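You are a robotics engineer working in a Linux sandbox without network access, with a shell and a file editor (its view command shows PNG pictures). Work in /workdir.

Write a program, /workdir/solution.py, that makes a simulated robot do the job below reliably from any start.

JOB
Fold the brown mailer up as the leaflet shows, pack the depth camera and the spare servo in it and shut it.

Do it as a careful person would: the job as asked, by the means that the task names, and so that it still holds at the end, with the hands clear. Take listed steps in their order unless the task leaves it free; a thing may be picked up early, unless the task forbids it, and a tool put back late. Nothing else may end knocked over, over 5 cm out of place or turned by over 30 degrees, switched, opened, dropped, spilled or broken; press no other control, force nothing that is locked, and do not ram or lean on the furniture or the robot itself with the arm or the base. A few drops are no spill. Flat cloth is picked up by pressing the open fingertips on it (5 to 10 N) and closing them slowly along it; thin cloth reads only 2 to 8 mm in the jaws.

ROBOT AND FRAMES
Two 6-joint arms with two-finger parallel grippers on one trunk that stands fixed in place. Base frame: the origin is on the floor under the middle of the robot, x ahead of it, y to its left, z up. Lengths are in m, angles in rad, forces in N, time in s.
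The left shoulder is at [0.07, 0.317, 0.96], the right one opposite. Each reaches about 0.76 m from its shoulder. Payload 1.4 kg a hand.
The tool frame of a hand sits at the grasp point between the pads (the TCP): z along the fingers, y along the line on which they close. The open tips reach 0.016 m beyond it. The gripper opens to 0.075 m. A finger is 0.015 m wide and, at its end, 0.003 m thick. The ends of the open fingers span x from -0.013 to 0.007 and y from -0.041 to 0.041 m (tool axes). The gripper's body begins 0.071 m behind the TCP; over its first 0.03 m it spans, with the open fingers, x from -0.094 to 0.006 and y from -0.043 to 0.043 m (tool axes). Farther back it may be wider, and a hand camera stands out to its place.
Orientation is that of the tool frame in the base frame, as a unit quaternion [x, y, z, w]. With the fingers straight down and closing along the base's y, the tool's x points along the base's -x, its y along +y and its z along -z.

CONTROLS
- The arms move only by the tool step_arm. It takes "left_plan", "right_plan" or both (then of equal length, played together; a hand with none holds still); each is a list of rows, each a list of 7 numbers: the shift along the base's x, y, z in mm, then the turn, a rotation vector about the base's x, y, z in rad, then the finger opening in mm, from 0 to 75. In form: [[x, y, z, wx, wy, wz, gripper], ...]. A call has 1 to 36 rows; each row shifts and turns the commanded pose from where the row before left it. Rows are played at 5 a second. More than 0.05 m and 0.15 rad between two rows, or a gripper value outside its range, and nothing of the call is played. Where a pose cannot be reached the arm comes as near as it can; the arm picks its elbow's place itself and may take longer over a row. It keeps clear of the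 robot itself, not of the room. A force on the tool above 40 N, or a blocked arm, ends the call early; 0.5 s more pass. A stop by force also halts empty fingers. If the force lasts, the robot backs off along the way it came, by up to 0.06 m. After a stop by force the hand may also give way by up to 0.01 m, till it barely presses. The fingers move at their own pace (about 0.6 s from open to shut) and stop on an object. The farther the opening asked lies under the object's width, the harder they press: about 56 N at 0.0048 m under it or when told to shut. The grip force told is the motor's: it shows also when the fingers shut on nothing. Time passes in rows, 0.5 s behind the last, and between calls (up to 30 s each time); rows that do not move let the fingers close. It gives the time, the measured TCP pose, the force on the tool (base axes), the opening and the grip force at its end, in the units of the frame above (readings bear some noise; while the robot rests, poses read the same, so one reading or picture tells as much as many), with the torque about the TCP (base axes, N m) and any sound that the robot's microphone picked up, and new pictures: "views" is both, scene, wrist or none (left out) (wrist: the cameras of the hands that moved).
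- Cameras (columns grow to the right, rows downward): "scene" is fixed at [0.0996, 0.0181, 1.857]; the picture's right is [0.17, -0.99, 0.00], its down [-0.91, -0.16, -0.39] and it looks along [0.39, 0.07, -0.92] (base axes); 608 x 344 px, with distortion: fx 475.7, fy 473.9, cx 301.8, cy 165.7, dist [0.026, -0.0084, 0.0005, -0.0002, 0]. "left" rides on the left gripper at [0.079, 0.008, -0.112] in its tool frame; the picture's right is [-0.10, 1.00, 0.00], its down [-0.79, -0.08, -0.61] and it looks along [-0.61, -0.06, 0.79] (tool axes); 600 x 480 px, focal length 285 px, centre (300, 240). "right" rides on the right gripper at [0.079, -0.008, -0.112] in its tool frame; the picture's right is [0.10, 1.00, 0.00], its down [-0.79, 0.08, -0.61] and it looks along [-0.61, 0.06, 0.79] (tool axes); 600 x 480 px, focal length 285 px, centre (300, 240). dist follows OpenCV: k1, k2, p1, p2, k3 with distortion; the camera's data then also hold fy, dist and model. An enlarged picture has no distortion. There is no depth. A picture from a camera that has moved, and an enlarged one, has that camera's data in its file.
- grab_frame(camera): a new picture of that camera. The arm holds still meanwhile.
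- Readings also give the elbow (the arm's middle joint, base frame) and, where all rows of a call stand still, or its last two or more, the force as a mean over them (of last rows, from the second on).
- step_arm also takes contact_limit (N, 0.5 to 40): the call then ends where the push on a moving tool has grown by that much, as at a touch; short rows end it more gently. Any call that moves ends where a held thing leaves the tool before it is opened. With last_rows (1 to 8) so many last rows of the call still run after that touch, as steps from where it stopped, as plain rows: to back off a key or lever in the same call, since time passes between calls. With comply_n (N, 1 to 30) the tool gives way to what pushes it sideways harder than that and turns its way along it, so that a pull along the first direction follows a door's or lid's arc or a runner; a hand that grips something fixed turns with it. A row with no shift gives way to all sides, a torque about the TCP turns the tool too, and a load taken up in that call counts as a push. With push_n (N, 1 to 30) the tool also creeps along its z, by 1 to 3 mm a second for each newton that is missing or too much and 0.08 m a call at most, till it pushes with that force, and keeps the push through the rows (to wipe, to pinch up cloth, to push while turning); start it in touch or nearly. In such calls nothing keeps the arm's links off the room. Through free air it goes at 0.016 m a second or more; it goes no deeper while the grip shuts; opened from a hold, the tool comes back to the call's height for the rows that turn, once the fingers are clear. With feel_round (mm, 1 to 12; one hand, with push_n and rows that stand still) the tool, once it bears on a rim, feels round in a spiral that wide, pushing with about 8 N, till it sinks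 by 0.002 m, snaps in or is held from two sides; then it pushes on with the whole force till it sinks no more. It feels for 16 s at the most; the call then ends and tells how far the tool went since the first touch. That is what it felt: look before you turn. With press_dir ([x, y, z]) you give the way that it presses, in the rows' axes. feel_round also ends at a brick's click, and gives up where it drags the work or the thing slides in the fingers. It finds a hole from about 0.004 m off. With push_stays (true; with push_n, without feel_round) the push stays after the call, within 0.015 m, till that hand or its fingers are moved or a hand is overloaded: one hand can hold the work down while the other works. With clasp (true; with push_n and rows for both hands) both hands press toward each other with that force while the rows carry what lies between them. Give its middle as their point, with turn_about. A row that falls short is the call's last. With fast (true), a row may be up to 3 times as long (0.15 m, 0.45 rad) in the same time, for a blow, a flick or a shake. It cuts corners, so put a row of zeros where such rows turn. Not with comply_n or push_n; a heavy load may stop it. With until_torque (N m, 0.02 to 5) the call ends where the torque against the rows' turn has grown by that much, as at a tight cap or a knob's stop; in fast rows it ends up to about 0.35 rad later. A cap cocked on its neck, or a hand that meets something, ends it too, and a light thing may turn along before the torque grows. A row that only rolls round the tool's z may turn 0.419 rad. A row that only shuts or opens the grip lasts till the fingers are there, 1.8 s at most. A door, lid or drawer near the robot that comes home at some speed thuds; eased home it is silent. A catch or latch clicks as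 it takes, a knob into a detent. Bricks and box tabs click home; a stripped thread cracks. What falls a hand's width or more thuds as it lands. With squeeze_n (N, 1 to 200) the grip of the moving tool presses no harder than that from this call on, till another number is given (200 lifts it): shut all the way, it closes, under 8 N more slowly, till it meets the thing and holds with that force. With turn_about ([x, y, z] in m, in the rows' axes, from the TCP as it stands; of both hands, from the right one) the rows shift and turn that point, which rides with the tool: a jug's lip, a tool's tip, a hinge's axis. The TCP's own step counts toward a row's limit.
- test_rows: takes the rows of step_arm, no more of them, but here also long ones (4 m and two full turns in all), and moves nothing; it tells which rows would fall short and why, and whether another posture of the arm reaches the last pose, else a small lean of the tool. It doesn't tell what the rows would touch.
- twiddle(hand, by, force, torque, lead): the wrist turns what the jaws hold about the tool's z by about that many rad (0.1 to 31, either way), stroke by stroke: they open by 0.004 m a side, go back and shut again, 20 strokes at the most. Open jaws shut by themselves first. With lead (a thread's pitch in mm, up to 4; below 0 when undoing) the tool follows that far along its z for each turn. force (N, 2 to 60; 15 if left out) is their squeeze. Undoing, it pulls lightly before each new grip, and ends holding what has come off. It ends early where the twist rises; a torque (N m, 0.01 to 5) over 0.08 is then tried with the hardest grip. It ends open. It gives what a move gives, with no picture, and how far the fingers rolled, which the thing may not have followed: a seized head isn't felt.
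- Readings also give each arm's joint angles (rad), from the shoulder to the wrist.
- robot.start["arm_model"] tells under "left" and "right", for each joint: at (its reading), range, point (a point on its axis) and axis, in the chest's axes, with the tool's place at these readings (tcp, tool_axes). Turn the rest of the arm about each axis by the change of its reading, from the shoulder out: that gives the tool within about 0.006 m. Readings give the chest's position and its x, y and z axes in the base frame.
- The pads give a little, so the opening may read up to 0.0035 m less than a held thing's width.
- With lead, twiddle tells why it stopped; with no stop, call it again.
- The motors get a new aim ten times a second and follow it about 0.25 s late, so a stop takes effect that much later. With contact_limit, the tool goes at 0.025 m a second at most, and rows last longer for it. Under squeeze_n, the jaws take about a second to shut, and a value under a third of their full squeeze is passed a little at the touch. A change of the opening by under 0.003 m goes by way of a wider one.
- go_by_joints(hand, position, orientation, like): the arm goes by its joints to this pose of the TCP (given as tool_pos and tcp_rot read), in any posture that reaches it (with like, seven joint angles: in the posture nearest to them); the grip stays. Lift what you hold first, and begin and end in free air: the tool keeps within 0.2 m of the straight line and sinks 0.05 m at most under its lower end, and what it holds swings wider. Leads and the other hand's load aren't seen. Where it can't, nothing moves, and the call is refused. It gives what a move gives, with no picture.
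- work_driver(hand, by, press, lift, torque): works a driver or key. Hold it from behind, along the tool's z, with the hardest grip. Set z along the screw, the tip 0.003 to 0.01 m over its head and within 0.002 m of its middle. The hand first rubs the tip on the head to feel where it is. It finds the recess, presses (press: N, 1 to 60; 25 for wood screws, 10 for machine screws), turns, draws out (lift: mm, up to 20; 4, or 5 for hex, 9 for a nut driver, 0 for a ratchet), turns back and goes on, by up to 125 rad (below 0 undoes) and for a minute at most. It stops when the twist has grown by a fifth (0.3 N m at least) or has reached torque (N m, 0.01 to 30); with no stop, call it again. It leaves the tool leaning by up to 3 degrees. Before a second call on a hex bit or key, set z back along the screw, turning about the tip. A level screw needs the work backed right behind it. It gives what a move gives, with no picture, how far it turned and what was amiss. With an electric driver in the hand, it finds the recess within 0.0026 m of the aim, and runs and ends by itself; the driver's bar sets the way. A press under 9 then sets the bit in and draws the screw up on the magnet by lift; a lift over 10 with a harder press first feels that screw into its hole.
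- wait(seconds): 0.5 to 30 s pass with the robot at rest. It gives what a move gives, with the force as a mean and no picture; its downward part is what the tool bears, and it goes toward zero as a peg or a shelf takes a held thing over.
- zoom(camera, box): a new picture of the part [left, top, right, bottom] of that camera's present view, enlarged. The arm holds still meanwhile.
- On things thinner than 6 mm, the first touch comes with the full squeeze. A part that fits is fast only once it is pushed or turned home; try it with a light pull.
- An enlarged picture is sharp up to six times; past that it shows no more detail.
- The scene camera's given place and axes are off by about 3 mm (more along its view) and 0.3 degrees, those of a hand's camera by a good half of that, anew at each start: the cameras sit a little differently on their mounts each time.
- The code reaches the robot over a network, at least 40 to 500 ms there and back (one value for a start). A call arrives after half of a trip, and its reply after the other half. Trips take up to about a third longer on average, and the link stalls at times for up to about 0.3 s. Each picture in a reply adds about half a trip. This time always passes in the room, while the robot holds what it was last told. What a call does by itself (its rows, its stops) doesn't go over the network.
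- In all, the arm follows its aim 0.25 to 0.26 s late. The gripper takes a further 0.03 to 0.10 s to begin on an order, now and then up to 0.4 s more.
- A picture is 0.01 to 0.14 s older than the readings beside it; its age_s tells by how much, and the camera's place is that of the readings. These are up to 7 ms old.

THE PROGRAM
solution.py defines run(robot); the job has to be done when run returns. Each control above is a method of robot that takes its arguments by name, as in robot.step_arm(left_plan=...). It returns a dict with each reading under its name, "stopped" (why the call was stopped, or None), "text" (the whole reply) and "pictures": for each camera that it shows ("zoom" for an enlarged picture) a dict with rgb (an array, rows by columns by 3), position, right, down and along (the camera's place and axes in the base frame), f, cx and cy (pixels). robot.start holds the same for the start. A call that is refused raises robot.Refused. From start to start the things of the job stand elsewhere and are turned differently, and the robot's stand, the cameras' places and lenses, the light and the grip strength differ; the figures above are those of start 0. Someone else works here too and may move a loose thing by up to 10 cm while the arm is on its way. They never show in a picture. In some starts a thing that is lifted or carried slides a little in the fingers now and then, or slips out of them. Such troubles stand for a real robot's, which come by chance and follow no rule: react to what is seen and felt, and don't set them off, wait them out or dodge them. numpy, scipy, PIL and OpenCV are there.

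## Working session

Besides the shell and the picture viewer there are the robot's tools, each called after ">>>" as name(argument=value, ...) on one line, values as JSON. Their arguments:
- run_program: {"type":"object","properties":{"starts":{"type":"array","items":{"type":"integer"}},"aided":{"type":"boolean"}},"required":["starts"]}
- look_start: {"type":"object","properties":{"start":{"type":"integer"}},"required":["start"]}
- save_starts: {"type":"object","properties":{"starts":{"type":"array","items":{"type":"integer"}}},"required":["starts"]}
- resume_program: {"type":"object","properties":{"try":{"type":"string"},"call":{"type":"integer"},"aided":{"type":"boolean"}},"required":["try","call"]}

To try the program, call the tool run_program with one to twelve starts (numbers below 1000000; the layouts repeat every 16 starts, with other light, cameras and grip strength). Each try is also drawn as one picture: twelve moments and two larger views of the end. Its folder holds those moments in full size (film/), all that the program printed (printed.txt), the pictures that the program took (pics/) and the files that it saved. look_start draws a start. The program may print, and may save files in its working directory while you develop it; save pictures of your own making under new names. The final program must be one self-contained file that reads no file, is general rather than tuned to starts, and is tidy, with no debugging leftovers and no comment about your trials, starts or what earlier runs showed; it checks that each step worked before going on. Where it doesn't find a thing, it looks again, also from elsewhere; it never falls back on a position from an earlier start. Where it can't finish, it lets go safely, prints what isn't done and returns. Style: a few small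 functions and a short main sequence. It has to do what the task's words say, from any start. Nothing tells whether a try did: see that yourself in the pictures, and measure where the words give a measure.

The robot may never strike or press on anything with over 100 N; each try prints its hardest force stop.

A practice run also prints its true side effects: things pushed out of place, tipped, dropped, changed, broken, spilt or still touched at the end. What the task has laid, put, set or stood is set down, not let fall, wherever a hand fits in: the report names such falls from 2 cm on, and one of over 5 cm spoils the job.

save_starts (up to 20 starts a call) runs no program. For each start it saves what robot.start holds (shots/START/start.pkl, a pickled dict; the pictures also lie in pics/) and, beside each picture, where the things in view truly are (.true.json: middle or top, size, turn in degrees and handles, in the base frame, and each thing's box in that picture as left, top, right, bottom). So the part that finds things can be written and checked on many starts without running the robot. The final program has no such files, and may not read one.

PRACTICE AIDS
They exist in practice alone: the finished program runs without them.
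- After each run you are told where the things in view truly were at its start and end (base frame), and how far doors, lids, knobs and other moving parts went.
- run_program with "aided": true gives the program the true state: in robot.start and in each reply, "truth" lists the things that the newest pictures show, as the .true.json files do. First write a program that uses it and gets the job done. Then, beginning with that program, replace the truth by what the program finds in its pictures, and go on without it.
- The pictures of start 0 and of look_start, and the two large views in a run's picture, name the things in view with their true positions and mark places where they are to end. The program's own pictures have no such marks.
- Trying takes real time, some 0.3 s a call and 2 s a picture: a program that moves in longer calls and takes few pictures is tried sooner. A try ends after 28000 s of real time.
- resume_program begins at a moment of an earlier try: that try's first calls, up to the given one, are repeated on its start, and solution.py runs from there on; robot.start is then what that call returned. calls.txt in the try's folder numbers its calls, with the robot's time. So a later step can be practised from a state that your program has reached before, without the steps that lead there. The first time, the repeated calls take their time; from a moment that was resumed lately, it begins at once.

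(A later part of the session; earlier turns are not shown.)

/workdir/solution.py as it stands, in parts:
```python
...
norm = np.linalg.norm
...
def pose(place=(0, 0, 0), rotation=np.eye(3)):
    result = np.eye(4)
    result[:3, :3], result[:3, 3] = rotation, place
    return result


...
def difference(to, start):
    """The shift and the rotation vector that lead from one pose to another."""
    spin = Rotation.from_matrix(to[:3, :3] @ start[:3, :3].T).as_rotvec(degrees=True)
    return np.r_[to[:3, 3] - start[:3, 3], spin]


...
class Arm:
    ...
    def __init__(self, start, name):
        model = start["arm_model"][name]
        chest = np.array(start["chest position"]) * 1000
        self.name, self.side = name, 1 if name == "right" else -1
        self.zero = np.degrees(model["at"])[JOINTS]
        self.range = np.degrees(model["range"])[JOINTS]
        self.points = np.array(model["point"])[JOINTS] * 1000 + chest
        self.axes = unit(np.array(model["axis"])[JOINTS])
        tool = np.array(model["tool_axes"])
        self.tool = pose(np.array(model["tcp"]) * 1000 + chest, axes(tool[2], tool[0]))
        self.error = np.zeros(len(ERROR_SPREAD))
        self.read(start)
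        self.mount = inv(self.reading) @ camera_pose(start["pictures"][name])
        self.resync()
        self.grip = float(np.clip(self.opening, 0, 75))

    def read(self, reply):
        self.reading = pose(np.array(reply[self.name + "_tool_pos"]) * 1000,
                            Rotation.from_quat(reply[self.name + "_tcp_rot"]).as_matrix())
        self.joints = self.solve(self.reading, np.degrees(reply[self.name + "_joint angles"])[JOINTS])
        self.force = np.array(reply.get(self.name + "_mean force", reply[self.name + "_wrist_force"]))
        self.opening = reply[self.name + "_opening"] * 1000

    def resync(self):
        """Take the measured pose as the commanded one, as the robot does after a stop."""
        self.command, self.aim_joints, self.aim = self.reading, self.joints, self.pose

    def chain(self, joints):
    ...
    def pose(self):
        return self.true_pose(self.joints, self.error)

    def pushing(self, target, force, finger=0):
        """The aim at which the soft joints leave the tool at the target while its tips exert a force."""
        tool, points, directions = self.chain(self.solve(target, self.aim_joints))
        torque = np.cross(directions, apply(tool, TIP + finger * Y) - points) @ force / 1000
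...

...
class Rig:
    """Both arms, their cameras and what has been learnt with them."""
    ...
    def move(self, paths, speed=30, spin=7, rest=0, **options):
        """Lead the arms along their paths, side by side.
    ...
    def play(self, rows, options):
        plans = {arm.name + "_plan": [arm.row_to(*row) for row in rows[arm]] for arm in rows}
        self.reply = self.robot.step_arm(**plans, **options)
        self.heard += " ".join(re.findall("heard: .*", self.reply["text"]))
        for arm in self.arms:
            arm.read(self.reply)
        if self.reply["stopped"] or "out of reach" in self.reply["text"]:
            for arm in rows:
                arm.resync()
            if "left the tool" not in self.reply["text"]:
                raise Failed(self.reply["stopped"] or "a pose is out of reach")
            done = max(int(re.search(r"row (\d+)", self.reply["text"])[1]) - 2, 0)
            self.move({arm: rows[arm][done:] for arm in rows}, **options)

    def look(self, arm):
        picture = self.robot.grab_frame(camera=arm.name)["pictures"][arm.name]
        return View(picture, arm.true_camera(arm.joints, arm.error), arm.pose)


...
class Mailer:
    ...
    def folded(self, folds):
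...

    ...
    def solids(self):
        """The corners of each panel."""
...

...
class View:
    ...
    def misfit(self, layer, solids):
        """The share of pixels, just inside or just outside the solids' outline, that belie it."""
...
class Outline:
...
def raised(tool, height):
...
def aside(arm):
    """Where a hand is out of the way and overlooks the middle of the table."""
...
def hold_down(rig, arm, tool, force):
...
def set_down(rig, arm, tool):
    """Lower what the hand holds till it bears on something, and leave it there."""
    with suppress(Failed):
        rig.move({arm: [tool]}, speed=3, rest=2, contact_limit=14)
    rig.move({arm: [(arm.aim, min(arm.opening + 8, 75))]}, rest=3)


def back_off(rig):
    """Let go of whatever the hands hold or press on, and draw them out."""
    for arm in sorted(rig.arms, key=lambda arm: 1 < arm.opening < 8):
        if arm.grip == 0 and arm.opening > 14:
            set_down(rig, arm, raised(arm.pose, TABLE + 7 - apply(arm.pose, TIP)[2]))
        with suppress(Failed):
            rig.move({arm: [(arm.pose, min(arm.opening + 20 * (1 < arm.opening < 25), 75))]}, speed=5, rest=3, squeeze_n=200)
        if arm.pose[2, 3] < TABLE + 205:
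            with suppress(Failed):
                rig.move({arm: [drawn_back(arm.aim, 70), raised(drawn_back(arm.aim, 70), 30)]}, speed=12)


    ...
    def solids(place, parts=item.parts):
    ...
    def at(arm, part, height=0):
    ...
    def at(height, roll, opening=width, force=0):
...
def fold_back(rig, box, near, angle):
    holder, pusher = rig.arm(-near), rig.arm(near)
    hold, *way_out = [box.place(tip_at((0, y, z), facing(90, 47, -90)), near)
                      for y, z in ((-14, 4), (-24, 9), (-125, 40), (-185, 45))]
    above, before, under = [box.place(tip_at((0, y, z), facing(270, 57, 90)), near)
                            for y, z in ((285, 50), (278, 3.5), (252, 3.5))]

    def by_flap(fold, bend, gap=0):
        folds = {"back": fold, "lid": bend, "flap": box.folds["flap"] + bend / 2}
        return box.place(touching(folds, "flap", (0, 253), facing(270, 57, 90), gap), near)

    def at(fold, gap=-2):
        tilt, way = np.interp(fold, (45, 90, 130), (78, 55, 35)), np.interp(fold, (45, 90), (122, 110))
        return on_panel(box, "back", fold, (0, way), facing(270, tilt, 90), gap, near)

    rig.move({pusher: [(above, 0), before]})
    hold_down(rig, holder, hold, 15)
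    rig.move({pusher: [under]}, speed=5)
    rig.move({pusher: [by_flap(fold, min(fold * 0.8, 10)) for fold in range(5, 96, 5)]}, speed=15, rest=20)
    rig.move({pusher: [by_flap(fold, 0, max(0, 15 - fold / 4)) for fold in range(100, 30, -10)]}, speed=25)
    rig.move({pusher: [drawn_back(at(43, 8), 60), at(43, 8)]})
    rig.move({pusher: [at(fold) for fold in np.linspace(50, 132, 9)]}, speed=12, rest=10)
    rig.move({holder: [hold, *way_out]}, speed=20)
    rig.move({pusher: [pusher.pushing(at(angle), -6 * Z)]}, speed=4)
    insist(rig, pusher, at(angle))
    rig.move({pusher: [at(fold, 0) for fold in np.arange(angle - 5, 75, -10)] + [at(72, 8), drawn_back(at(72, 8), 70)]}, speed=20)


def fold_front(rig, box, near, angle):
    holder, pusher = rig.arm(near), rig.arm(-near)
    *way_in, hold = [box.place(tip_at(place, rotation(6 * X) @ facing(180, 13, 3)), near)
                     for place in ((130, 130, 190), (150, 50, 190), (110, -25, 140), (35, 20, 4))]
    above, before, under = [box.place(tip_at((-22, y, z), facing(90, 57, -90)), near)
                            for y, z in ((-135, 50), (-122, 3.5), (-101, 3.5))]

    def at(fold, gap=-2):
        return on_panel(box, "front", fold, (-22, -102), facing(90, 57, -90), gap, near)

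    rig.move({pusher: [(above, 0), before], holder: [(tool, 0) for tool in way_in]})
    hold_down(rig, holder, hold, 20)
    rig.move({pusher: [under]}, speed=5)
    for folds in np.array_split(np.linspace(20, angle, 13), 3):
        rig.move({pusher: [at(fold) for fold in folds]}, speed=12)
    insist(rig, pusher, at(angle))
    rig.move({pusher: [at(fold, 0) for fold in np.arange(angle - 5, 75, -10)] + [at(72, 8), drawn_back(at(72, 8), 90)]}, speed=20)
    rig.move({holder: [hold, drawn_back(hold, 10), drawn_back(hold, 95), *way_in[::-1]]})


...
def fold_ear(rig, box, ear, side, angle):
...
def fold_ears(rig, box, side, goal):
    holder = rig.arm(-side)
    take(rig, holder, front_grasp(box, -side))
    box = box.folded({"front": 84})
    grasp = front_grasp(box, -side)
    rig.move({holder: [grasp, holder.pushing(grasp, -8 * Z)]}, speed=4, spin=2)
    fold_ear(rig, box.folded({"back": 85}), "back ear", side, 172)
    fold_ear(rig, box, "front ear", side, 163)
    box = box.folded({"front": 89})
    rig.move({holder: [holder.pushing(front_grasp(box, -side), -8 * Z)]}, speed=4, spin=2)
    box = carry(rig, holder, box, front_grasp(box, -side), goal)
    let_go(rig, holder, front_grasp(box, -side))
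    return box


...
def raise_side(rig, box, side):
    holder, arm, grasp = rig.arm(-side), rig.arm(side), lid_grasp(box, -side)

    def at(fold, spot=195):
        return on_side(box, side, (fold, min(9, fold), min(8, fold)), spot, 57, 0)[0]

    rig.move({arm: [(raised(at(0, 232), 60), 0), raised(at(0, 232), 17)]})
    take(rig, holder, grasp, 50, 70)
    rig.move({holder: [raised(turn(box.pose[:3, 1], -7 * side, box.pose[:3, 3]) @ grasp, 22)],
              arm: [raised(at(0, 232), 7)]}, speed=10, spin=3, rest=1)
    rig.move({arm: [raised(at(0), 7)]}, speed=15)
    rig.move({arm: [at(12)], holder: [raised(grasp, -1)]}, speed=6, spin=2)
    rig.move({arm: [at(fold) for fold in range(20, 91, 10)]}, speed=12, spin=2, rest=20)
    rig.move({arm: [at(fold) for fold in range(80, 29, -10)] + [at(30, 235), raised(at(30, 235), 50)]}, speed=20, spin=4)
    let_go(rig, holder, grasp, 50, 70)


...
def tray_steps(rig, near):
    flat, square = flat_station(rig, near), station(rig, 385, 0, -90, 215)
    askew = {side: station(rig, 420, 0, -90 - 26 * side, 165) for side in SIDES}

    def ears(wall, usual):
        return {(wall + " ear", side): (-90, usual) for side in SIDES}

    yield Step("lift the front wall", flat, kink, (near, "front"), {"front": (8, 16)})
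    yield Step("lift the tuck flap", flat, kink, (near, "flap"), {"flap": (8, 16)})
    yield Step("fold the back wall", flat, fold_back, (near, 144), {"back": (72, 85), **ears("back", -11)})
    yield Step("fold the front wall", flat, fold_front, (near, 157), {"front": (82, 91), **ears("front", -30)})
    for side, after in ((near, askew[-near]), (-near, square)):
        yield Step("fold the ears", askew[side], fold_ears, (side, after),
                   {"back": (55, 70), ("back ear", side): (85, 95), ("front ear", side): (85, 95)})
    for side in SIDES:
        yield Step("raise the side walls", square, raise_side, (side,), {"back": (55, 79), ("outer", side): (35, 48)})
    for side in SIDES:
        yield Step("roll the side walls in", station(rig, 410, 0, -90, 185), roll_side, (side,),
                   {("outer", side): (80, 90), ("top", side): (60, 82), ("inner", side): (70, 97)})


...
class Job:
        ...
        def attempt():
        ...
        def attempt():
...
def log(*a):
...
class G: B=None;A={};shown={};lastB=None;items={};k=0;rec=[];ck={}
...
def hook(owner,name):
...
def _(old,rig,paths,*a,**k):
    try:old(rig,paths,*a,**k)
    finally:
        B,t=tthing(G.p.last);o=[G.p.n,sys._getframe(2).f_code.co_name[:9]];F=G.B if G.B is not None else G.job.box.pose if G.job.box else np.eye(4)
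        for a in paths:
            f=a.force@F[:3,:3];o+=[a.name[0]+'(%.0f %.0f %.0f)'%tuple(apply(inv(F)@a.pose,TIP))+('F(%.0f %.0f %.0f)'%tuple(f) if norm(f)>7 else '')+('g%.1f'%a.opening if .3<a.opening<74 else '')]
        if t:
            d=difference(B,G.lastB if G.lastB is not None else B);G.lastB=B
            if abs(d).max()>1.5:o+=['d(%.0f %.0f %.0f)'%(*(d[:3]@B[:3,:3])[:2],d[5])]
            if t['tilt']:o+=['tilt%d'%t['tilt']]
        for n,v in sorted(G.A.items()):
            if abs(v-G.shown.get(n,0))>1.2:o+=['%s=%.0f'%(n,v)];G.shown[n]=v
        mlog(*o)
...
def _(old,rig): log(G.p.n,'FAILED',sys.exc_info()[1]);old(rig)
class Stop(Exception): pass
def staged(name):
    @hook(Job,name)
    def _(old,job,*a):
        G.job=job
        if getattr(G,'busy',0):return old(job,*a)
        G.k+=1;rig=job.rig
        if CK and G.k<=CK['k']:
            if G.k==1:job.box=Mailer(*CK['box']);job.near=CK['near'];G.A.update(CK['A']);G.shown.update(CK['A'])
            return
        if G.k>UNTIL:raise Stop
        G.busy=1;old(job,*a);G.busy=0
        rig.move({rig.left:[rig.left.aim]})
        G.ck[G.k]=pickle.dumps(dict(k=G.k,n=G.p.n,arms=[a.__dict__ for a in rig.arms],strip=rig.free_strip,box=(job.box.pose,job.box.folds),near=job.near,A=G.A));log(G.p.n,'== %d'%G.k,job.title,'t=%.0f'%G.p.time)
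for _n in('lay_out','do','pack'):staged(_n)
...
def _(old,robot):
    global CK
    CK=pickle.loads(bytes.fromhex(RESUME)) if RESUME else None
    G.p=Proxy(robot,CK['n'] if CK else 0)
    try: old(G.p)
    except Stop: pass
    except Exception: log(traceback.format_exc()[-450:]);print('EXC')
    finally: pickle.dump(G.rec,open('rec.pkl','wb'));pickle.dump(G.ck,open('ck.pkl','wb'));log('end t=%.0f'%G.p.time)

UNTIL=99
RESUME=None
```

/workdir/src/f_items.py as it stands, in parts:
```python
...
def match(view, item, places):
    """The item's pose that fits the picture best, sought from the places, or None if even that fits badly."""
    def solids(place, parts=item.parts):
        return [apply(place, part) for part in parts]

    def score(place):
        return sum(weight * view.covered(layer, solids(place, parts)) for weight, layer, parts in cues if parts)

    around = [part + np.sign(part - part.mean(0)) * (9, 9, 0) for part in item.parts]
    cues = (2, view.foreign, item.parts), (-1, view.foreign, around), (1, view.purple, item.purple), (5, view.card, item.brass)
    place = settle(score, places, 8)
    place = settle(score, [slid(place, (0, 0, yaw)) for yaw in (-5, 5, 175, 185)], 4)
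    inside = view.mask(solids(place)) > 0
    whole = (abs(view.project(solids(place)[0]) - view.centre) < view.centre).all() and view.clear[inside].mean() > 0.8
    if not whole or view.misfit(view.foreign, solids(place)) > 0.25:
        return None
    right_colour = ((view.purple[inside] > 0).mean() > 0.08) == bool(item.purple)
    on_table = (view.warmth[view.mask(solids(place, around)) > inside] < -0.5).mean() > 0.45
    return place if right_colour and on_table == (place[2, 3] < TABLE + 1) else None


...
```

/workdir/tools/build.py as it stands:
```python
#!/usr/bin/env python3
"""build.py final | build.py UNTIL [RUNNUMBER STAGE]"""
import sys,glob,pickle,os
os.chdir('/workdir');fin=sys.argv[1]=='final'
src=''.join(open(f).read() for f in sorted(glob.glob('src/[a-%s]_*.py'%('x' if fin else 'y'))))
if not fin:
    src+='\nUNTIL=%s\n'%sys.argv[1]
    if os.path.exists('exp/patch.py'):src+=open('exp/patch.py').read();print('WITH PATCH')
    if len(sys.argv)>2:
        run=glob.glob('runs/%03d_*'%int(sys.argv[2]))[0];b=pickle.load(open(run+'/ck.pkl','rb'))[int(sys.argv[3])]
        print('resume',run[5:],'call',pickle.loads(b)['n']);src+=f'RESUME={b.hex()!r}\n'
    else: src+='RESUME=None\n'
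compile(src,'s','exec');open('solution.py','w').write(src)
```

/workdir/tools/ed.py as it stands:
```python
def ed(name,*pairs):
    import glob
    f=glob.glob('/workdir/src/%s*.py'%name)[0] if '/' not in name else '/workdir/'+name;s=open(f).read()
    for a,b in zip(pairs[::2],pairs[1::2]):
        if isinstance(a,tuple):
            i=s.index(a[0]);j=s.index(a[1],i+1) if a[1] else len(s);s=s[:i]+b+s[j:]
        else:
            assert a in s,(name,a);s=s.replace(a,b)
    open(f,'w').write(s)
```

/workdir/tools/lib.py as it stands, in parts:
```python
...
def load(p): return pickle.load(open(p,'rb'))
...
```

View /workdir/start0/pics/000_scene.png

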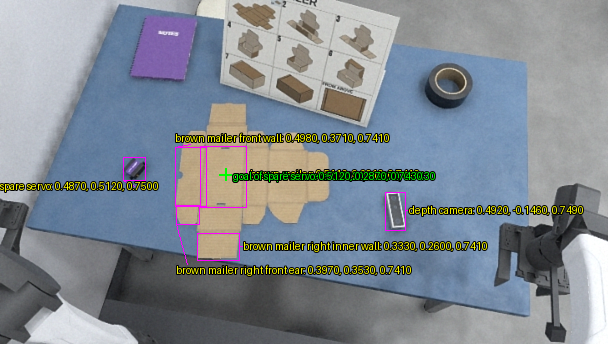

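```bash
cd /workdir && awk '$1>=139 && $1<=170' runs/053_start6/moves.txt | cut -c1-200; echo; awk '$1>=338 && $1<=392' runs/053_start6/moves.txt | grep -v see | cut -c1-160; sed -n 144,150p runs/053_start6/calls.txt | cut -c1-300
```

```text
139 _ l(-13 213 195)
139 == 4 fold the back wall t=333
140 fold_fron r(24 -121 4) l(-109 -26 142)F(-3 7 -2)
141 hold_down l(-37 23 11)
142 hold_down l(-41 27 -3)F(1 -2 24)
143 fold_fron r(22 -100 2)F(4 -8 0)
144 fold_fron r(25 -77 40)F(5 -5 -3) F=54
145 fold_fron r(22 -35 44) F=106
146 !! stopped in row 4 (left hand): the force on the tool passed its limit at 40 N (the readings are from after the stop); the commanded pose is now the measured one
146 fold_fron r(21 -15 33) d(1 5 3) B=81 F=137 LF=-6 RF=-6
146 FAILED stopped in row 4 (left hand): the force on the tool passed its limit at 40 N (the readings are from after the stop); the commanded pose is now the measured one
147 back_off l(-34 23 15)g33.3 d(-0 2 0) F=134 LF=-1 RF=-1
148 back_off l(-49 11 112)g33.3
149 back_off r(21 -18 35) F=132
150 back_off r(17 -87 95) d(-0 9 1) B=79 F=76
151 observe l(5 190 213) r(-22 -198 192) d(-1 2 -2) B=71 flap=15 lid=-1
153  see (394 -72 -2) e(1 1 1) mf0.01 lid=8/-1 flap=7/15 F=46/76 LF=1/-1 RF=1/-1
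154 fold_fron r(22 -123 1) l(-103 -31 158)F(-3 6 -1)
155 hold_down l(-29 19 29)
156 hold_down l(-39 28 2)
157 fold_fron r(22 -104 2)
158 fold_fron r(21 -75 43)
159 fold_fron r(15 -37 48) d(2 2 2) F=104
160 fold_fron r(15 -12 32)F(-3 -4 9) d(0 6 2) F=139 LF=-7 RF=-7
161 insist r(16 -12 30)F(-2 -4 10) F=141 LF=-13 RF=-13
162 insist r(16 -11 29)F(-2 -5 10) F=143 LF=-16 RF=-16
163 insist r(16 -10 27)F(-6 -4 12) F=145 LF=-22 RF=-22
164 fold_fron r(11 -161 92) F=85 LF=-8 RF=-8
165 fold_fron l(-118 131 206)
166 observe l(25 195 211) r(-34 -180 193)
168  see (397 -62 2) e(1 2 0) mf0.01 lid=8/-1 flap=7/15 F=122/85 LF=-34/-8 RF=-35/-8
169 _ l(24 195 211)
169 == 5 fold the front wall t=408
170 take l(-50 94 146)g49.8

338 _ l(-193 40 273)
338 == 7 fold the ears t=858
339 raise_sid r(234 -8 14)
340 take l(-59 107 143)g49.8
341 take l(-57 100 146)g2.5 d(2 5 1) flap=6 lid=10
342 raise_sid l(-73 88 153)F(2 9 1)g2.2 r(234 -25 4) d(-2 14 -1) tilt6 B=74 Lo=6 flap=3 lid=5
343 !! stopped in row 3 (right hand): the force on the tool passed its limit at 40 N (the readings are from after the stop); the commanded pose is now the measu
343 raise_sid r(211 -28 6) tilt6
343 FAILED stopped in row 3 (right hand): the force on the tool passed its limit at 40 N (the readings are from after the stop); the commanded pose is now the m
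344 back_off r(212 -27 5) tilt6
345 back_off r(270 -26 69) tilt6
346 back_off l(-73 90 165)F(0 -9 -1)g22.4 d(-2 2 0) Lo=0 Ro=0 flap=10
347 !! left hand out of reach, approached as far as the arm can: row 7 (row 7: joint 4 at its end (1 is at the shoulder); short by 0.006 m and 0.0 rad)
347 back_off l(-131 96 208)F(1 -8 -1)g22.4
348 observe l(-188 -15 194) r(191 -11 192)
351 raise_sid r(233 -7 14)
352 take l(-60 81 134)g50.1
353 take l(-59 78 134)g2.2 d(1 4 0) B=76 Lw=5 flap=3
354 raise_sid l(-71 80 142)F(1 10 -1)g2.2 r(238 -15 4) d(-5 2 1) tilt5 Lo=3
355 !! stopped in row 3 (right hand): the force on the tool passed its limit at 40 N (the readings are from after the stop); the commanded pose is now the measu
355 raise_sid r(208 -15 5) tilt5 F=84
355 FAILED stopped in row 3 (right hand): the force on the tool passed its limit at 40 N (the readings are from after the stop); the commanded pose is now the m
356 back_off r(208 -16 4) tilt5
357 back_off r(266 -17 69) tilt5
358 back_off l(-71 77 138)g22.1 Lo=1 Lw=21 flap=10
359 back_off l(-129 87 207)F(1 -10 -1)g22.1
360 observe l(-189 -6 189) r(193 -11 192)
363 take r(54 74 133)g49.6
364 take r(54 75 132)g2.2 B=78 flap=3
365 carry r(52 73 134)F(-1 9 0)g2.2 d(8 -26 -1) B=79 lid=3
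366 carry r(53 73 132)F(1 7 5)g2.2
367 let_go r(53 73 132)g50.4 flap=10
368 let_go r(104 84 173)g50.4
369 observe l(-196 -1 190) r(186 1 193)
372 raise_sid r(232 -10 14)
373 take l(-61 72 132)g49.8
374 take l(-62 74 131)g2.2 Lw=1 flap=3
375 raise_sid l(-76 76 139)g2.2 r(234 -12 4) d(-3 1 1) tilt6 B=78 Lo=3
376 raise_sid r(198 -15 2) tilt6
377 raise_sid r(185 -7 29) l(-64 75 132)g2.2 d(8 -2 -1) tilt2 F=85 Lo=1 Ri=5 Ro=12 Rt=6
379 raise_sid r(66 -8 106) tilt2 F=84 RB=96 Ri=8 Ro=91 Rt=10 lid=5
380 raise_sid r(195 -5 141) tilt1 RB=89 Ri=1 Ro=50 Rt=1
381 let_go l(-63 77 132)g50.4 Lw=18 flap=10 lid=4
382 let_go l(-118 85 173)g50.4
383 observe l(-199 6 190) r(181 2 192)
386 _ l(-199 6 191)
386 == 8 raise the side walls t=973
387 raise_sid l(-239 -7 13)
388 take r(55 75 133)g50.4
389 take r(53 76 133)g2.2 flap=3 lid=6
390 raise_sid r(68 75 141)F(-2 7 -1)g2.2 l(-239 -17 2) d(1 5 -1) tilt6 B=76 F=81 lid=3
391 !! stopped in row 3 (left hand): the force on the tool passed its limit at 40 N (the readings are from after the stop); the commanded pose is now the measur
391 raise_sid l(-216 -20 5) tilt7
391 FAILED stopped in row 3 (left hand): the force on the tool passed its limit at 40 N (the readings are from after the stop); the commanded pose is now the me
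392 back_off l(-217 -20 4) tilt7
144 347.4 s step_arm
145 349.2 s step_arm
146 351.3 s step_arm
147 353.8 s step_arm
148 356.5 s step_arm
149 358.3 s step_arm
150 361.1 s step_arm
```

```bash
cd /workdir && cat src/[a-x]_*.py > solution.py && cat >> solution.py <<'EOF'

def run(robot):
    np.set_printoptions(precision=1,suppress=True,linewidth=200)
    rig=Rig(robot)
    def probe(tag):
        E={a:[] for a in rig.arms}
        for d in ((20,20,20),(-20,-20,-20),(20,-20,-20),(-20,20,20)):
            rig.move({a:[pose(d)@aside(a),aside(a)] for a in rig.arms},rest=3)
            for a in E:E[a].append(difference(a.reading,a.command))
        for a in E:print(tag,a.name,np.mean(E[a],0),np.std(E[a],0))
    def sync():
        for a in rig.arms:
            r=robot.go_by_joints(hand=a.name,position=[float(v) for v in a.command[:3,3]/1000],orientation=[float(v) for v in Rotation.from_matrix(a.command[:3,:3]).as_quat()])
            a.read(r);print(r['time'],r['stopped'],difference(a.reading,a.command))
        print([l for l in r['text'].split('\n') if not l.startswith(('left','right','chest'))])
    probe('a');sync();probe('b');sync();probe('c')
    robot.step_arm(left_plan=[[5,5,5,0,0,.03,75]],right_plan=[[5,5,5,0,0,.03,75]]);sync();probe('d')
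EOF
```

```text
(no output)
```

>>> run_program(starts=[6])

```text
start 6: the program ran to its end; ended at 47 s after 23 calls; force stops 0; side effects: none; picture: runs/054_start6/film.png
truly, at the start (base frame, m): brown mailer middle [0.426, -0.114, 0.741], turned -18.0 degrees; depth camera middle [0.387, -0.394, 0.749], turned -171.0 degrees; brown mailer inside top [0.427, -0.11, 0.743], turned -18.0 degrees; spare servo middle [0.333, 0.08, 0.75], turned 61.0 degrees; brown mailer left front ear middle [0.303, -0.159, 0.741], turned to -0.0 degrees (shut 90.0, open 0.0); brown mailer front wall middle [0.401, -0.192, 0.741], turned to 0.0 degrees (shut 90.0, open 0.0); brown mailer left outer wall middle [0.317, -0.079, 0.741], turned to -0.0 degrees (shut 90.0, open 0.0); brown mailer left wall top middle [0.285, -0.068, 0.741], turned to -0.0 degrees (shut 90.0, open 0.0); brown mailer right front ear middle [0.498, -0.222, 0.741], turned to -0.0 degrees (shut 90.0, open 0.0); brown mailer left inner wall middle [0.254, -0.058, 0.741], turned to -0.0 degrees (shut 90.0, open 0.0); brown mailer left back ear middle [0.353, -0.006, 0.741], turned to 0.0 degrees (shut 90.0, open 0.0); brown mailer right outer wall middle [0.534, -0.149, 0.741], turned to -0.0 degrees (shut 90.0, open 0.0); brown mailer back wall middle [0.451, -0.036, 0.741], turned to -0.0 degrees (shut 90.0, open 0.0); brown mailer right wall top middle [0.566, -0.16, 0.741], turned to -0.0 degrees (shut 90.0, open 0.0); brown mailer right back ear middle [0.548, -0.069, 0.741], turned to 0.0 degrees (shut 90.0, open 0.0); brown mailer right inner wall middle [0.598, -0.17, 0.741], turned to -0.0 degrees (shut 90.0, open 0.0)
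truly, at the end (base frame, m): brown mailer middle [0.426, -0.114, 0.741], turned -18.0 degrees; depth camera middle [0.387, -0.394, 0.749], turned -171.0 degrees; brown mailer inside top [0.427, -0.11, 0.743], turned -18.0 degrees; spare servo middle [0.333, 0.08, 0.75], turned 61.0 degrees; brown mailer left front ear middle [0.303, -0.159, 0.741], turned to -0.0 degrees (shut 90.0, open 0.0); brown mailer front wall middle [0.401, -0.192, 0.741], turned to 0.0 degrees (shut 90.0, open 0.0); brown mailer left outer wall middle [0.317, -0.079, 0.741], turned to -0.0 degrees (shut 90.0, open 0.0); brown mailer right front ear middle [0.498, -0.222, 0.741], turned to -0.0 degrees (shut 90.0, open 0.0); brown mailer left wall top middle [0.285, -0.068, 0.741], turned to -0.0 degrees (shut 90.0, open 0.0); brown mailer left lid wing middle [0.386, 0.07, 0.741], turned to 0.0 degrees (shut 90.0, open 0.0); brown mailer left inner wall middle [0.254, -0.058, 0.741], turned to -0.0 degrees (shut 90.0, open 0.0); brown mailer tuck flap middle [0.5, 0.113, 0.741], turned to -0.0 degrees (shut 90.0, open 0.0); brown mailer right outer wall middle [0.534, -0.149, 0.741], turned to -0.0 degrees (shut 90.0, open 0.0); brown mailer left back ear middle [0.353, -0.006, 0.741], turned to 0.0 degrees (shut 90.0, open 0.0); brown mailer back wall middle [0.451, -0.036, 0.741], turned to -0.0 degrees (shut 90.0, open 0.0); brown mailer lid middle [0.476, 0.04, 0.741], turned to -0.0 degrees (shut 90.0, open 0.0)
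truly, parts that move: brown mailer left front ear turns from 90 (shut) to 0 (open) degrees: -0 at the start, -0 to -0 on the way, -0 at the end; brown mailer front wall turns from 90 (shut) to 0 (open) degrees: 0 at the start, 0 to 0 on the way, 0 at the end; brown mailer left outer wall turns from 90 (shut) to 0 (open) degrees: -0 at the start, -0 to -0 on the way, -0 at the end; brown mailer left wall top turns from 90 (shut) to 0 (open) degrees: -0 at the start, -0 to -0 on the way, -0 at the end; brown mailer right front ear turns from 90 (shut) to 0 (open) degrees: -0 at the start, -0 to -0 on the way, -0 at the end; brown mailer left inner wall turns from 90 (shut) to 0 (open) degrees: -0 at the start, -0 to -0 on the way, -0 at the end; brown mailer left back ear turns from 90 (shut) to 0 (open) degrees: 0 at the start, 0 to 0 on the way, 0 at the end; brown mailer right outer wall turns from 90 (shut) to 0 (open) degrees: -0 at the start, -0 to -0 on the way, -0 at the end
a left [-0.3  0.6 -0.   0.3  0.1  0.2] [1.1 0.4 0.9 0.1 0.2 0.4]
a right [-0.1 -0.4 -0.4 -0.1  0.1  0.1] [1.7 0.5 0.9 0.2 0.5 0.5]
12.0 None [-1.7 -0.   1.3  0.1  0.2 -0.2]
13.1 None [-1.7 -0.5  0.5 -0.2  0.4 -0.4]
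['time: 13.1']
b left [-0.3 -0.1 -0.4  0.2  0.1  0.2] [1.2 0.6 0.7 0.2 0.2 0.4]
b right [-0.1 -0.3 -0.7 -0.1  0.   0.1] [1.8 0.3 0.7 0.1 0.5 0.5]
23.8 None [-1.8 -0.7  0.4  0.1  0.2 -0.2]
24.9 None [-2.4 -0.3 -0.5 -0.3  0.5 -0.4]
['time: 24.9']
c left [-0.1  0.7 -0.5  0.2  0.1  0.1] [1.3 0.7 0.7 0.2 0.2 0.5]
c right [-0.3 -0.5 -0.2 -0.1  0.1  0.1] [1.7 0.3 0.8 0.1 0.4 0.5]
36.7 None [-1.   0.5 -0.  -0.1  0.4  0. ]
37.8 None [-0.5 -0.7  0.3 -0.3  0.6  0.1]
['time: 37.8']
d left [-0.3  0.  -0.2  0.1  0.   0.1] [1.3 0.4 0.8 0.2 0.3 0.5]
d right [-0.1 -0.8 -0.1  0.   0.1  0. ] [1.3 0.6 1.1 0.2 0.5 0.5]
```

```bash
cd /workdir
python3 - <<'EOF'
import sys;sys.path.insert(0,'tools')
from ed import ed
ed('b_arm',
'''        self.resync()
        self.grip =''','''        self.resync()
        self.grip =''',
'''        """Take the measured pose as the commanded one, as the robot does after a stop."""
        self.command, self.aim_joints, self.aim = self.reading, self.joints, self.pose
''','''        """Take the measured pose as the commanded one, which is roughly so after a stop."""
        self.command, self.aim_joints, self.aim, self.anchored = self.reading, self.joints, self.pose, False
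''',
'''            for arm in rows:
                arm.resync()
''','''            for arm in self.arms:
                if arm in rows or f"({arm.name} hand)" in self.reply["text"]:
                    arm.resync()
''',
'''    def look(self, arm):
''','''    def anchor(self, arm):
        """Command the pose outright, so that the robot counts later rows from exactly there."""
        with suppress(self.robot.Refused):
            arm.read(self.robot.go_by_joints(
                hand=arm.name, position=(arm.command[:3, 3] / 1000).tolist(),
                orientation=Rotation.from_matrix(arm.command[:3, :3]).as_quat().tolist(),
                like=np.radians(np.insert(arm.aim_joints, 2, 0)).tolist()))
            arm.anchored = True

    def look(self, arm):
        if not arm.anchored:
            self.anchor(arm)
''')
ed('f_items','view.misfit(view.foreign, solids(place)) > 0.25','view.misfit(view.foreign, solids(place)) > 0.35')
ed('g_steps',
'((285, 50), (278, 3.5), (252, 3.5))','((285, 50), (278, 5.5), (252, 5.5))',
'((-135, 50), (-122, 3.5), (-101, 3.5))','((-135, 50), (-122, 5.5), (-101, 5.5))',
'''    for folds in np.array_split(np.linspace(20, angle, 13), 3):
        rig.move({pusher: [at(fold) for fold in folds]}, speed=12)
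''','''    for folds, force in zip(np.array_split(np.linspace(20, angle, 13), 3), (18, 15, 11)):
        rig.move({pusher: [at(fold) for fold in folds], holder: [holder.pushing(hold, -force * Z)]}, speed=10)
''',
'hold_down(rig, holder, hold, 20)','hold_down(rig, holder, hold, 18)',
'''    fold_ear(rig, box.folded({"back": 85}), "back ear", side, 172)
    fold_ear(rig, box, "front ear", side, 163)
''','''    for ear, angle in (("back ear", 172), ("front ear", 163)):
        if box.folds[ear, side] < 85:
            fold_ear(rig, box.folded({"back": 85}), ear, side, angle)
''',
'raised(at(0, 232), 60), 0), raised(at(0, 232), 17)]','raised(at(0, 232), 60), 0), raised(at(0, 232), 20)]',
'-7 * side, box.pose[:3, 3]) @ grasp, 22)]','-10 * side, box.pose[:3, 3]) @ grasp, 25)]',
'arm: [raised(at(0, 232), 7)]','arm: [raised(at(0, 232), 14)]',
'rig.move({arm: [raised(at(0), 7)]}, speed=15)','rig.move({arm: [raised(at(0, 192), 14)]}, speed=10)',
)
ed('i_main','{"front": (8, 16)}','{"front": (10, 16)}','{"flap": (8, 16)}','{"flap": (10, 16)}')
ed('e_hands',
'''    for arm in sorted(rig.arms, key=lambda arm: 1 < arm.opening < 8):
        if arm.grip == 0 and arm.opening > 14:
''','''    with suppress(Failed):
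        rig.move({arm: [arm.pose] for arm in rig.arms}, speed=5, rest=3)
    for arm in sorted(rig.arms, key=lambda arm: 1 < arm.opening < 8):
        if arm.grip == 0 and arm.opening > 14:
''')
ed('y_dev',
"        for a in paths:\n","        for a in rig.arms:\n            if a not in paths and norm(a.force)<12:continue\n",
"class Stop(Exception): pass\n","""class Stop(Exception): pass
@hook(globals(),'persist')
def _(old,rig,attempt,tries=4):
    n=[0]
    def f():
        n[0]+=1
        if n[0]>TRIES+(tries>4)*2:log(G.p.n,'GIVE UP at',G.k,G.job.title);raise Stop
        if n[0]>1 and tries==4:log(G.p.n,'AGAIN',G.job.title)
        return attempt()
    return old(rig,f,tries)
""",
"CK=pickle.loads(bytes.fromhex(RESUME)) if RESUME else None","CK=min((pickle.loads(bytes.fromhex(r)) for r in RESUME),key=lambda c:abs(c['t']-robot.start['time'])*.02+norm(c['arms'][0]['reading'][:3,3]-np.array(robot.start['left_tool_pos'])*1000)) if RESUME and robot.start['time']>1 else None",
"dict(k=G.k,n=G.p.n,","dict(k=G.k,n=G.p.n,t=G.p.time,",
)
open('tools/build.py','w').write('''#!/usr/bin/env python3
"""build.py final | build.py UNTIL TRIES [RUN_START:STAGE ...]"""
import sys,glob,pickle,os
os.chdir('/workdir');fin=sys.argv[1]=='final'
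src=''.join(open(f).read() for f in sorted(glob.glob('src/[a-%s]_*.py'%('x' if fin else 'y'))))
if not fin:
    src+='\\nUNTIL=%s;TRIES=%s\\n'%tuple(sys.argv[1:3]);R=[]
    if os.path.exists('exp/patch.py'):src+=open('exp/patch.py').read();print('WITH PATCH')
    for a in sys.argv[3:]:
        r,s,k=map(int,a.replace(':','_').split('_'));run='%03d_start%d'%(r,s);b=pickle.load(open('runs/'+run+'/ck.pkl','rb'))[k]
        print('resume',run,'call',pickle.loads(b)['n']);R+=[b.hex()]
    src+=f'RESUME={R!r}\\n'
compile(src,'s','exec');open('solution.py','w').write(src)
''')
EOF
python3 tools/dry.py 5f 2f 2>&1 | tail -40; python3 tools/build.py 17 2
```

```text
layout 5
   e front wall fold_front:72[5] arms@1=-0
   old the ears fold_ear:89[19] Lbody@10=-7
   old the ears fold_ear:89[19] Rbody@11=-4
    lid's wings let_go:103[4] Rj4@0=-23 Rreach@0=-12
    lid's wings observe:31[10] Rj4@9=-11 Rreach@9=-1
    lid's wings let_go:103[4] Lj4@0=-23 Lreach@0=-12
    lid's wings observe:31[10] Lj4@9=-11 Lreach@9=-1
   he tuck flap carry:116[16] Rbody@0=-8
layout 2
   e mailer out find_blank:46[10] Lbase@4=-1
   e front wall fold_front:68[20] Rreach@0=-1
   e side walls take:95[9] Lreach@4=-3
    lid's wings take:95[10] Rreach@5=-3
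    lid's wings carry:116[16] Rj4@0=-7 Rreach@0=-3
    lid's wings carry:117[1] Rj4@0=-5 Rreach@0=-3
    lid's wings let_go:103[4] Rj4@0=-23 Rreach@0=-18
    lid's wings observe:31[10] Rj4@9=-21 Rreach@9=-7
    lid's wings carry:116[16] Lj4@0=-7 Lreach@0=-3
    lid's wings carry:117[1] Lj4@0=-5 Lreach@0=-3
    lid's wings let_go:103[4] Lj4@0=-23 Lreach@0=-18
    lid's wings observe:31[10] Lj4@9=-21 Lreach@9=-7
   he tuck flap take:95[11] Lj4@4=-11 Lreach@4=-7
```

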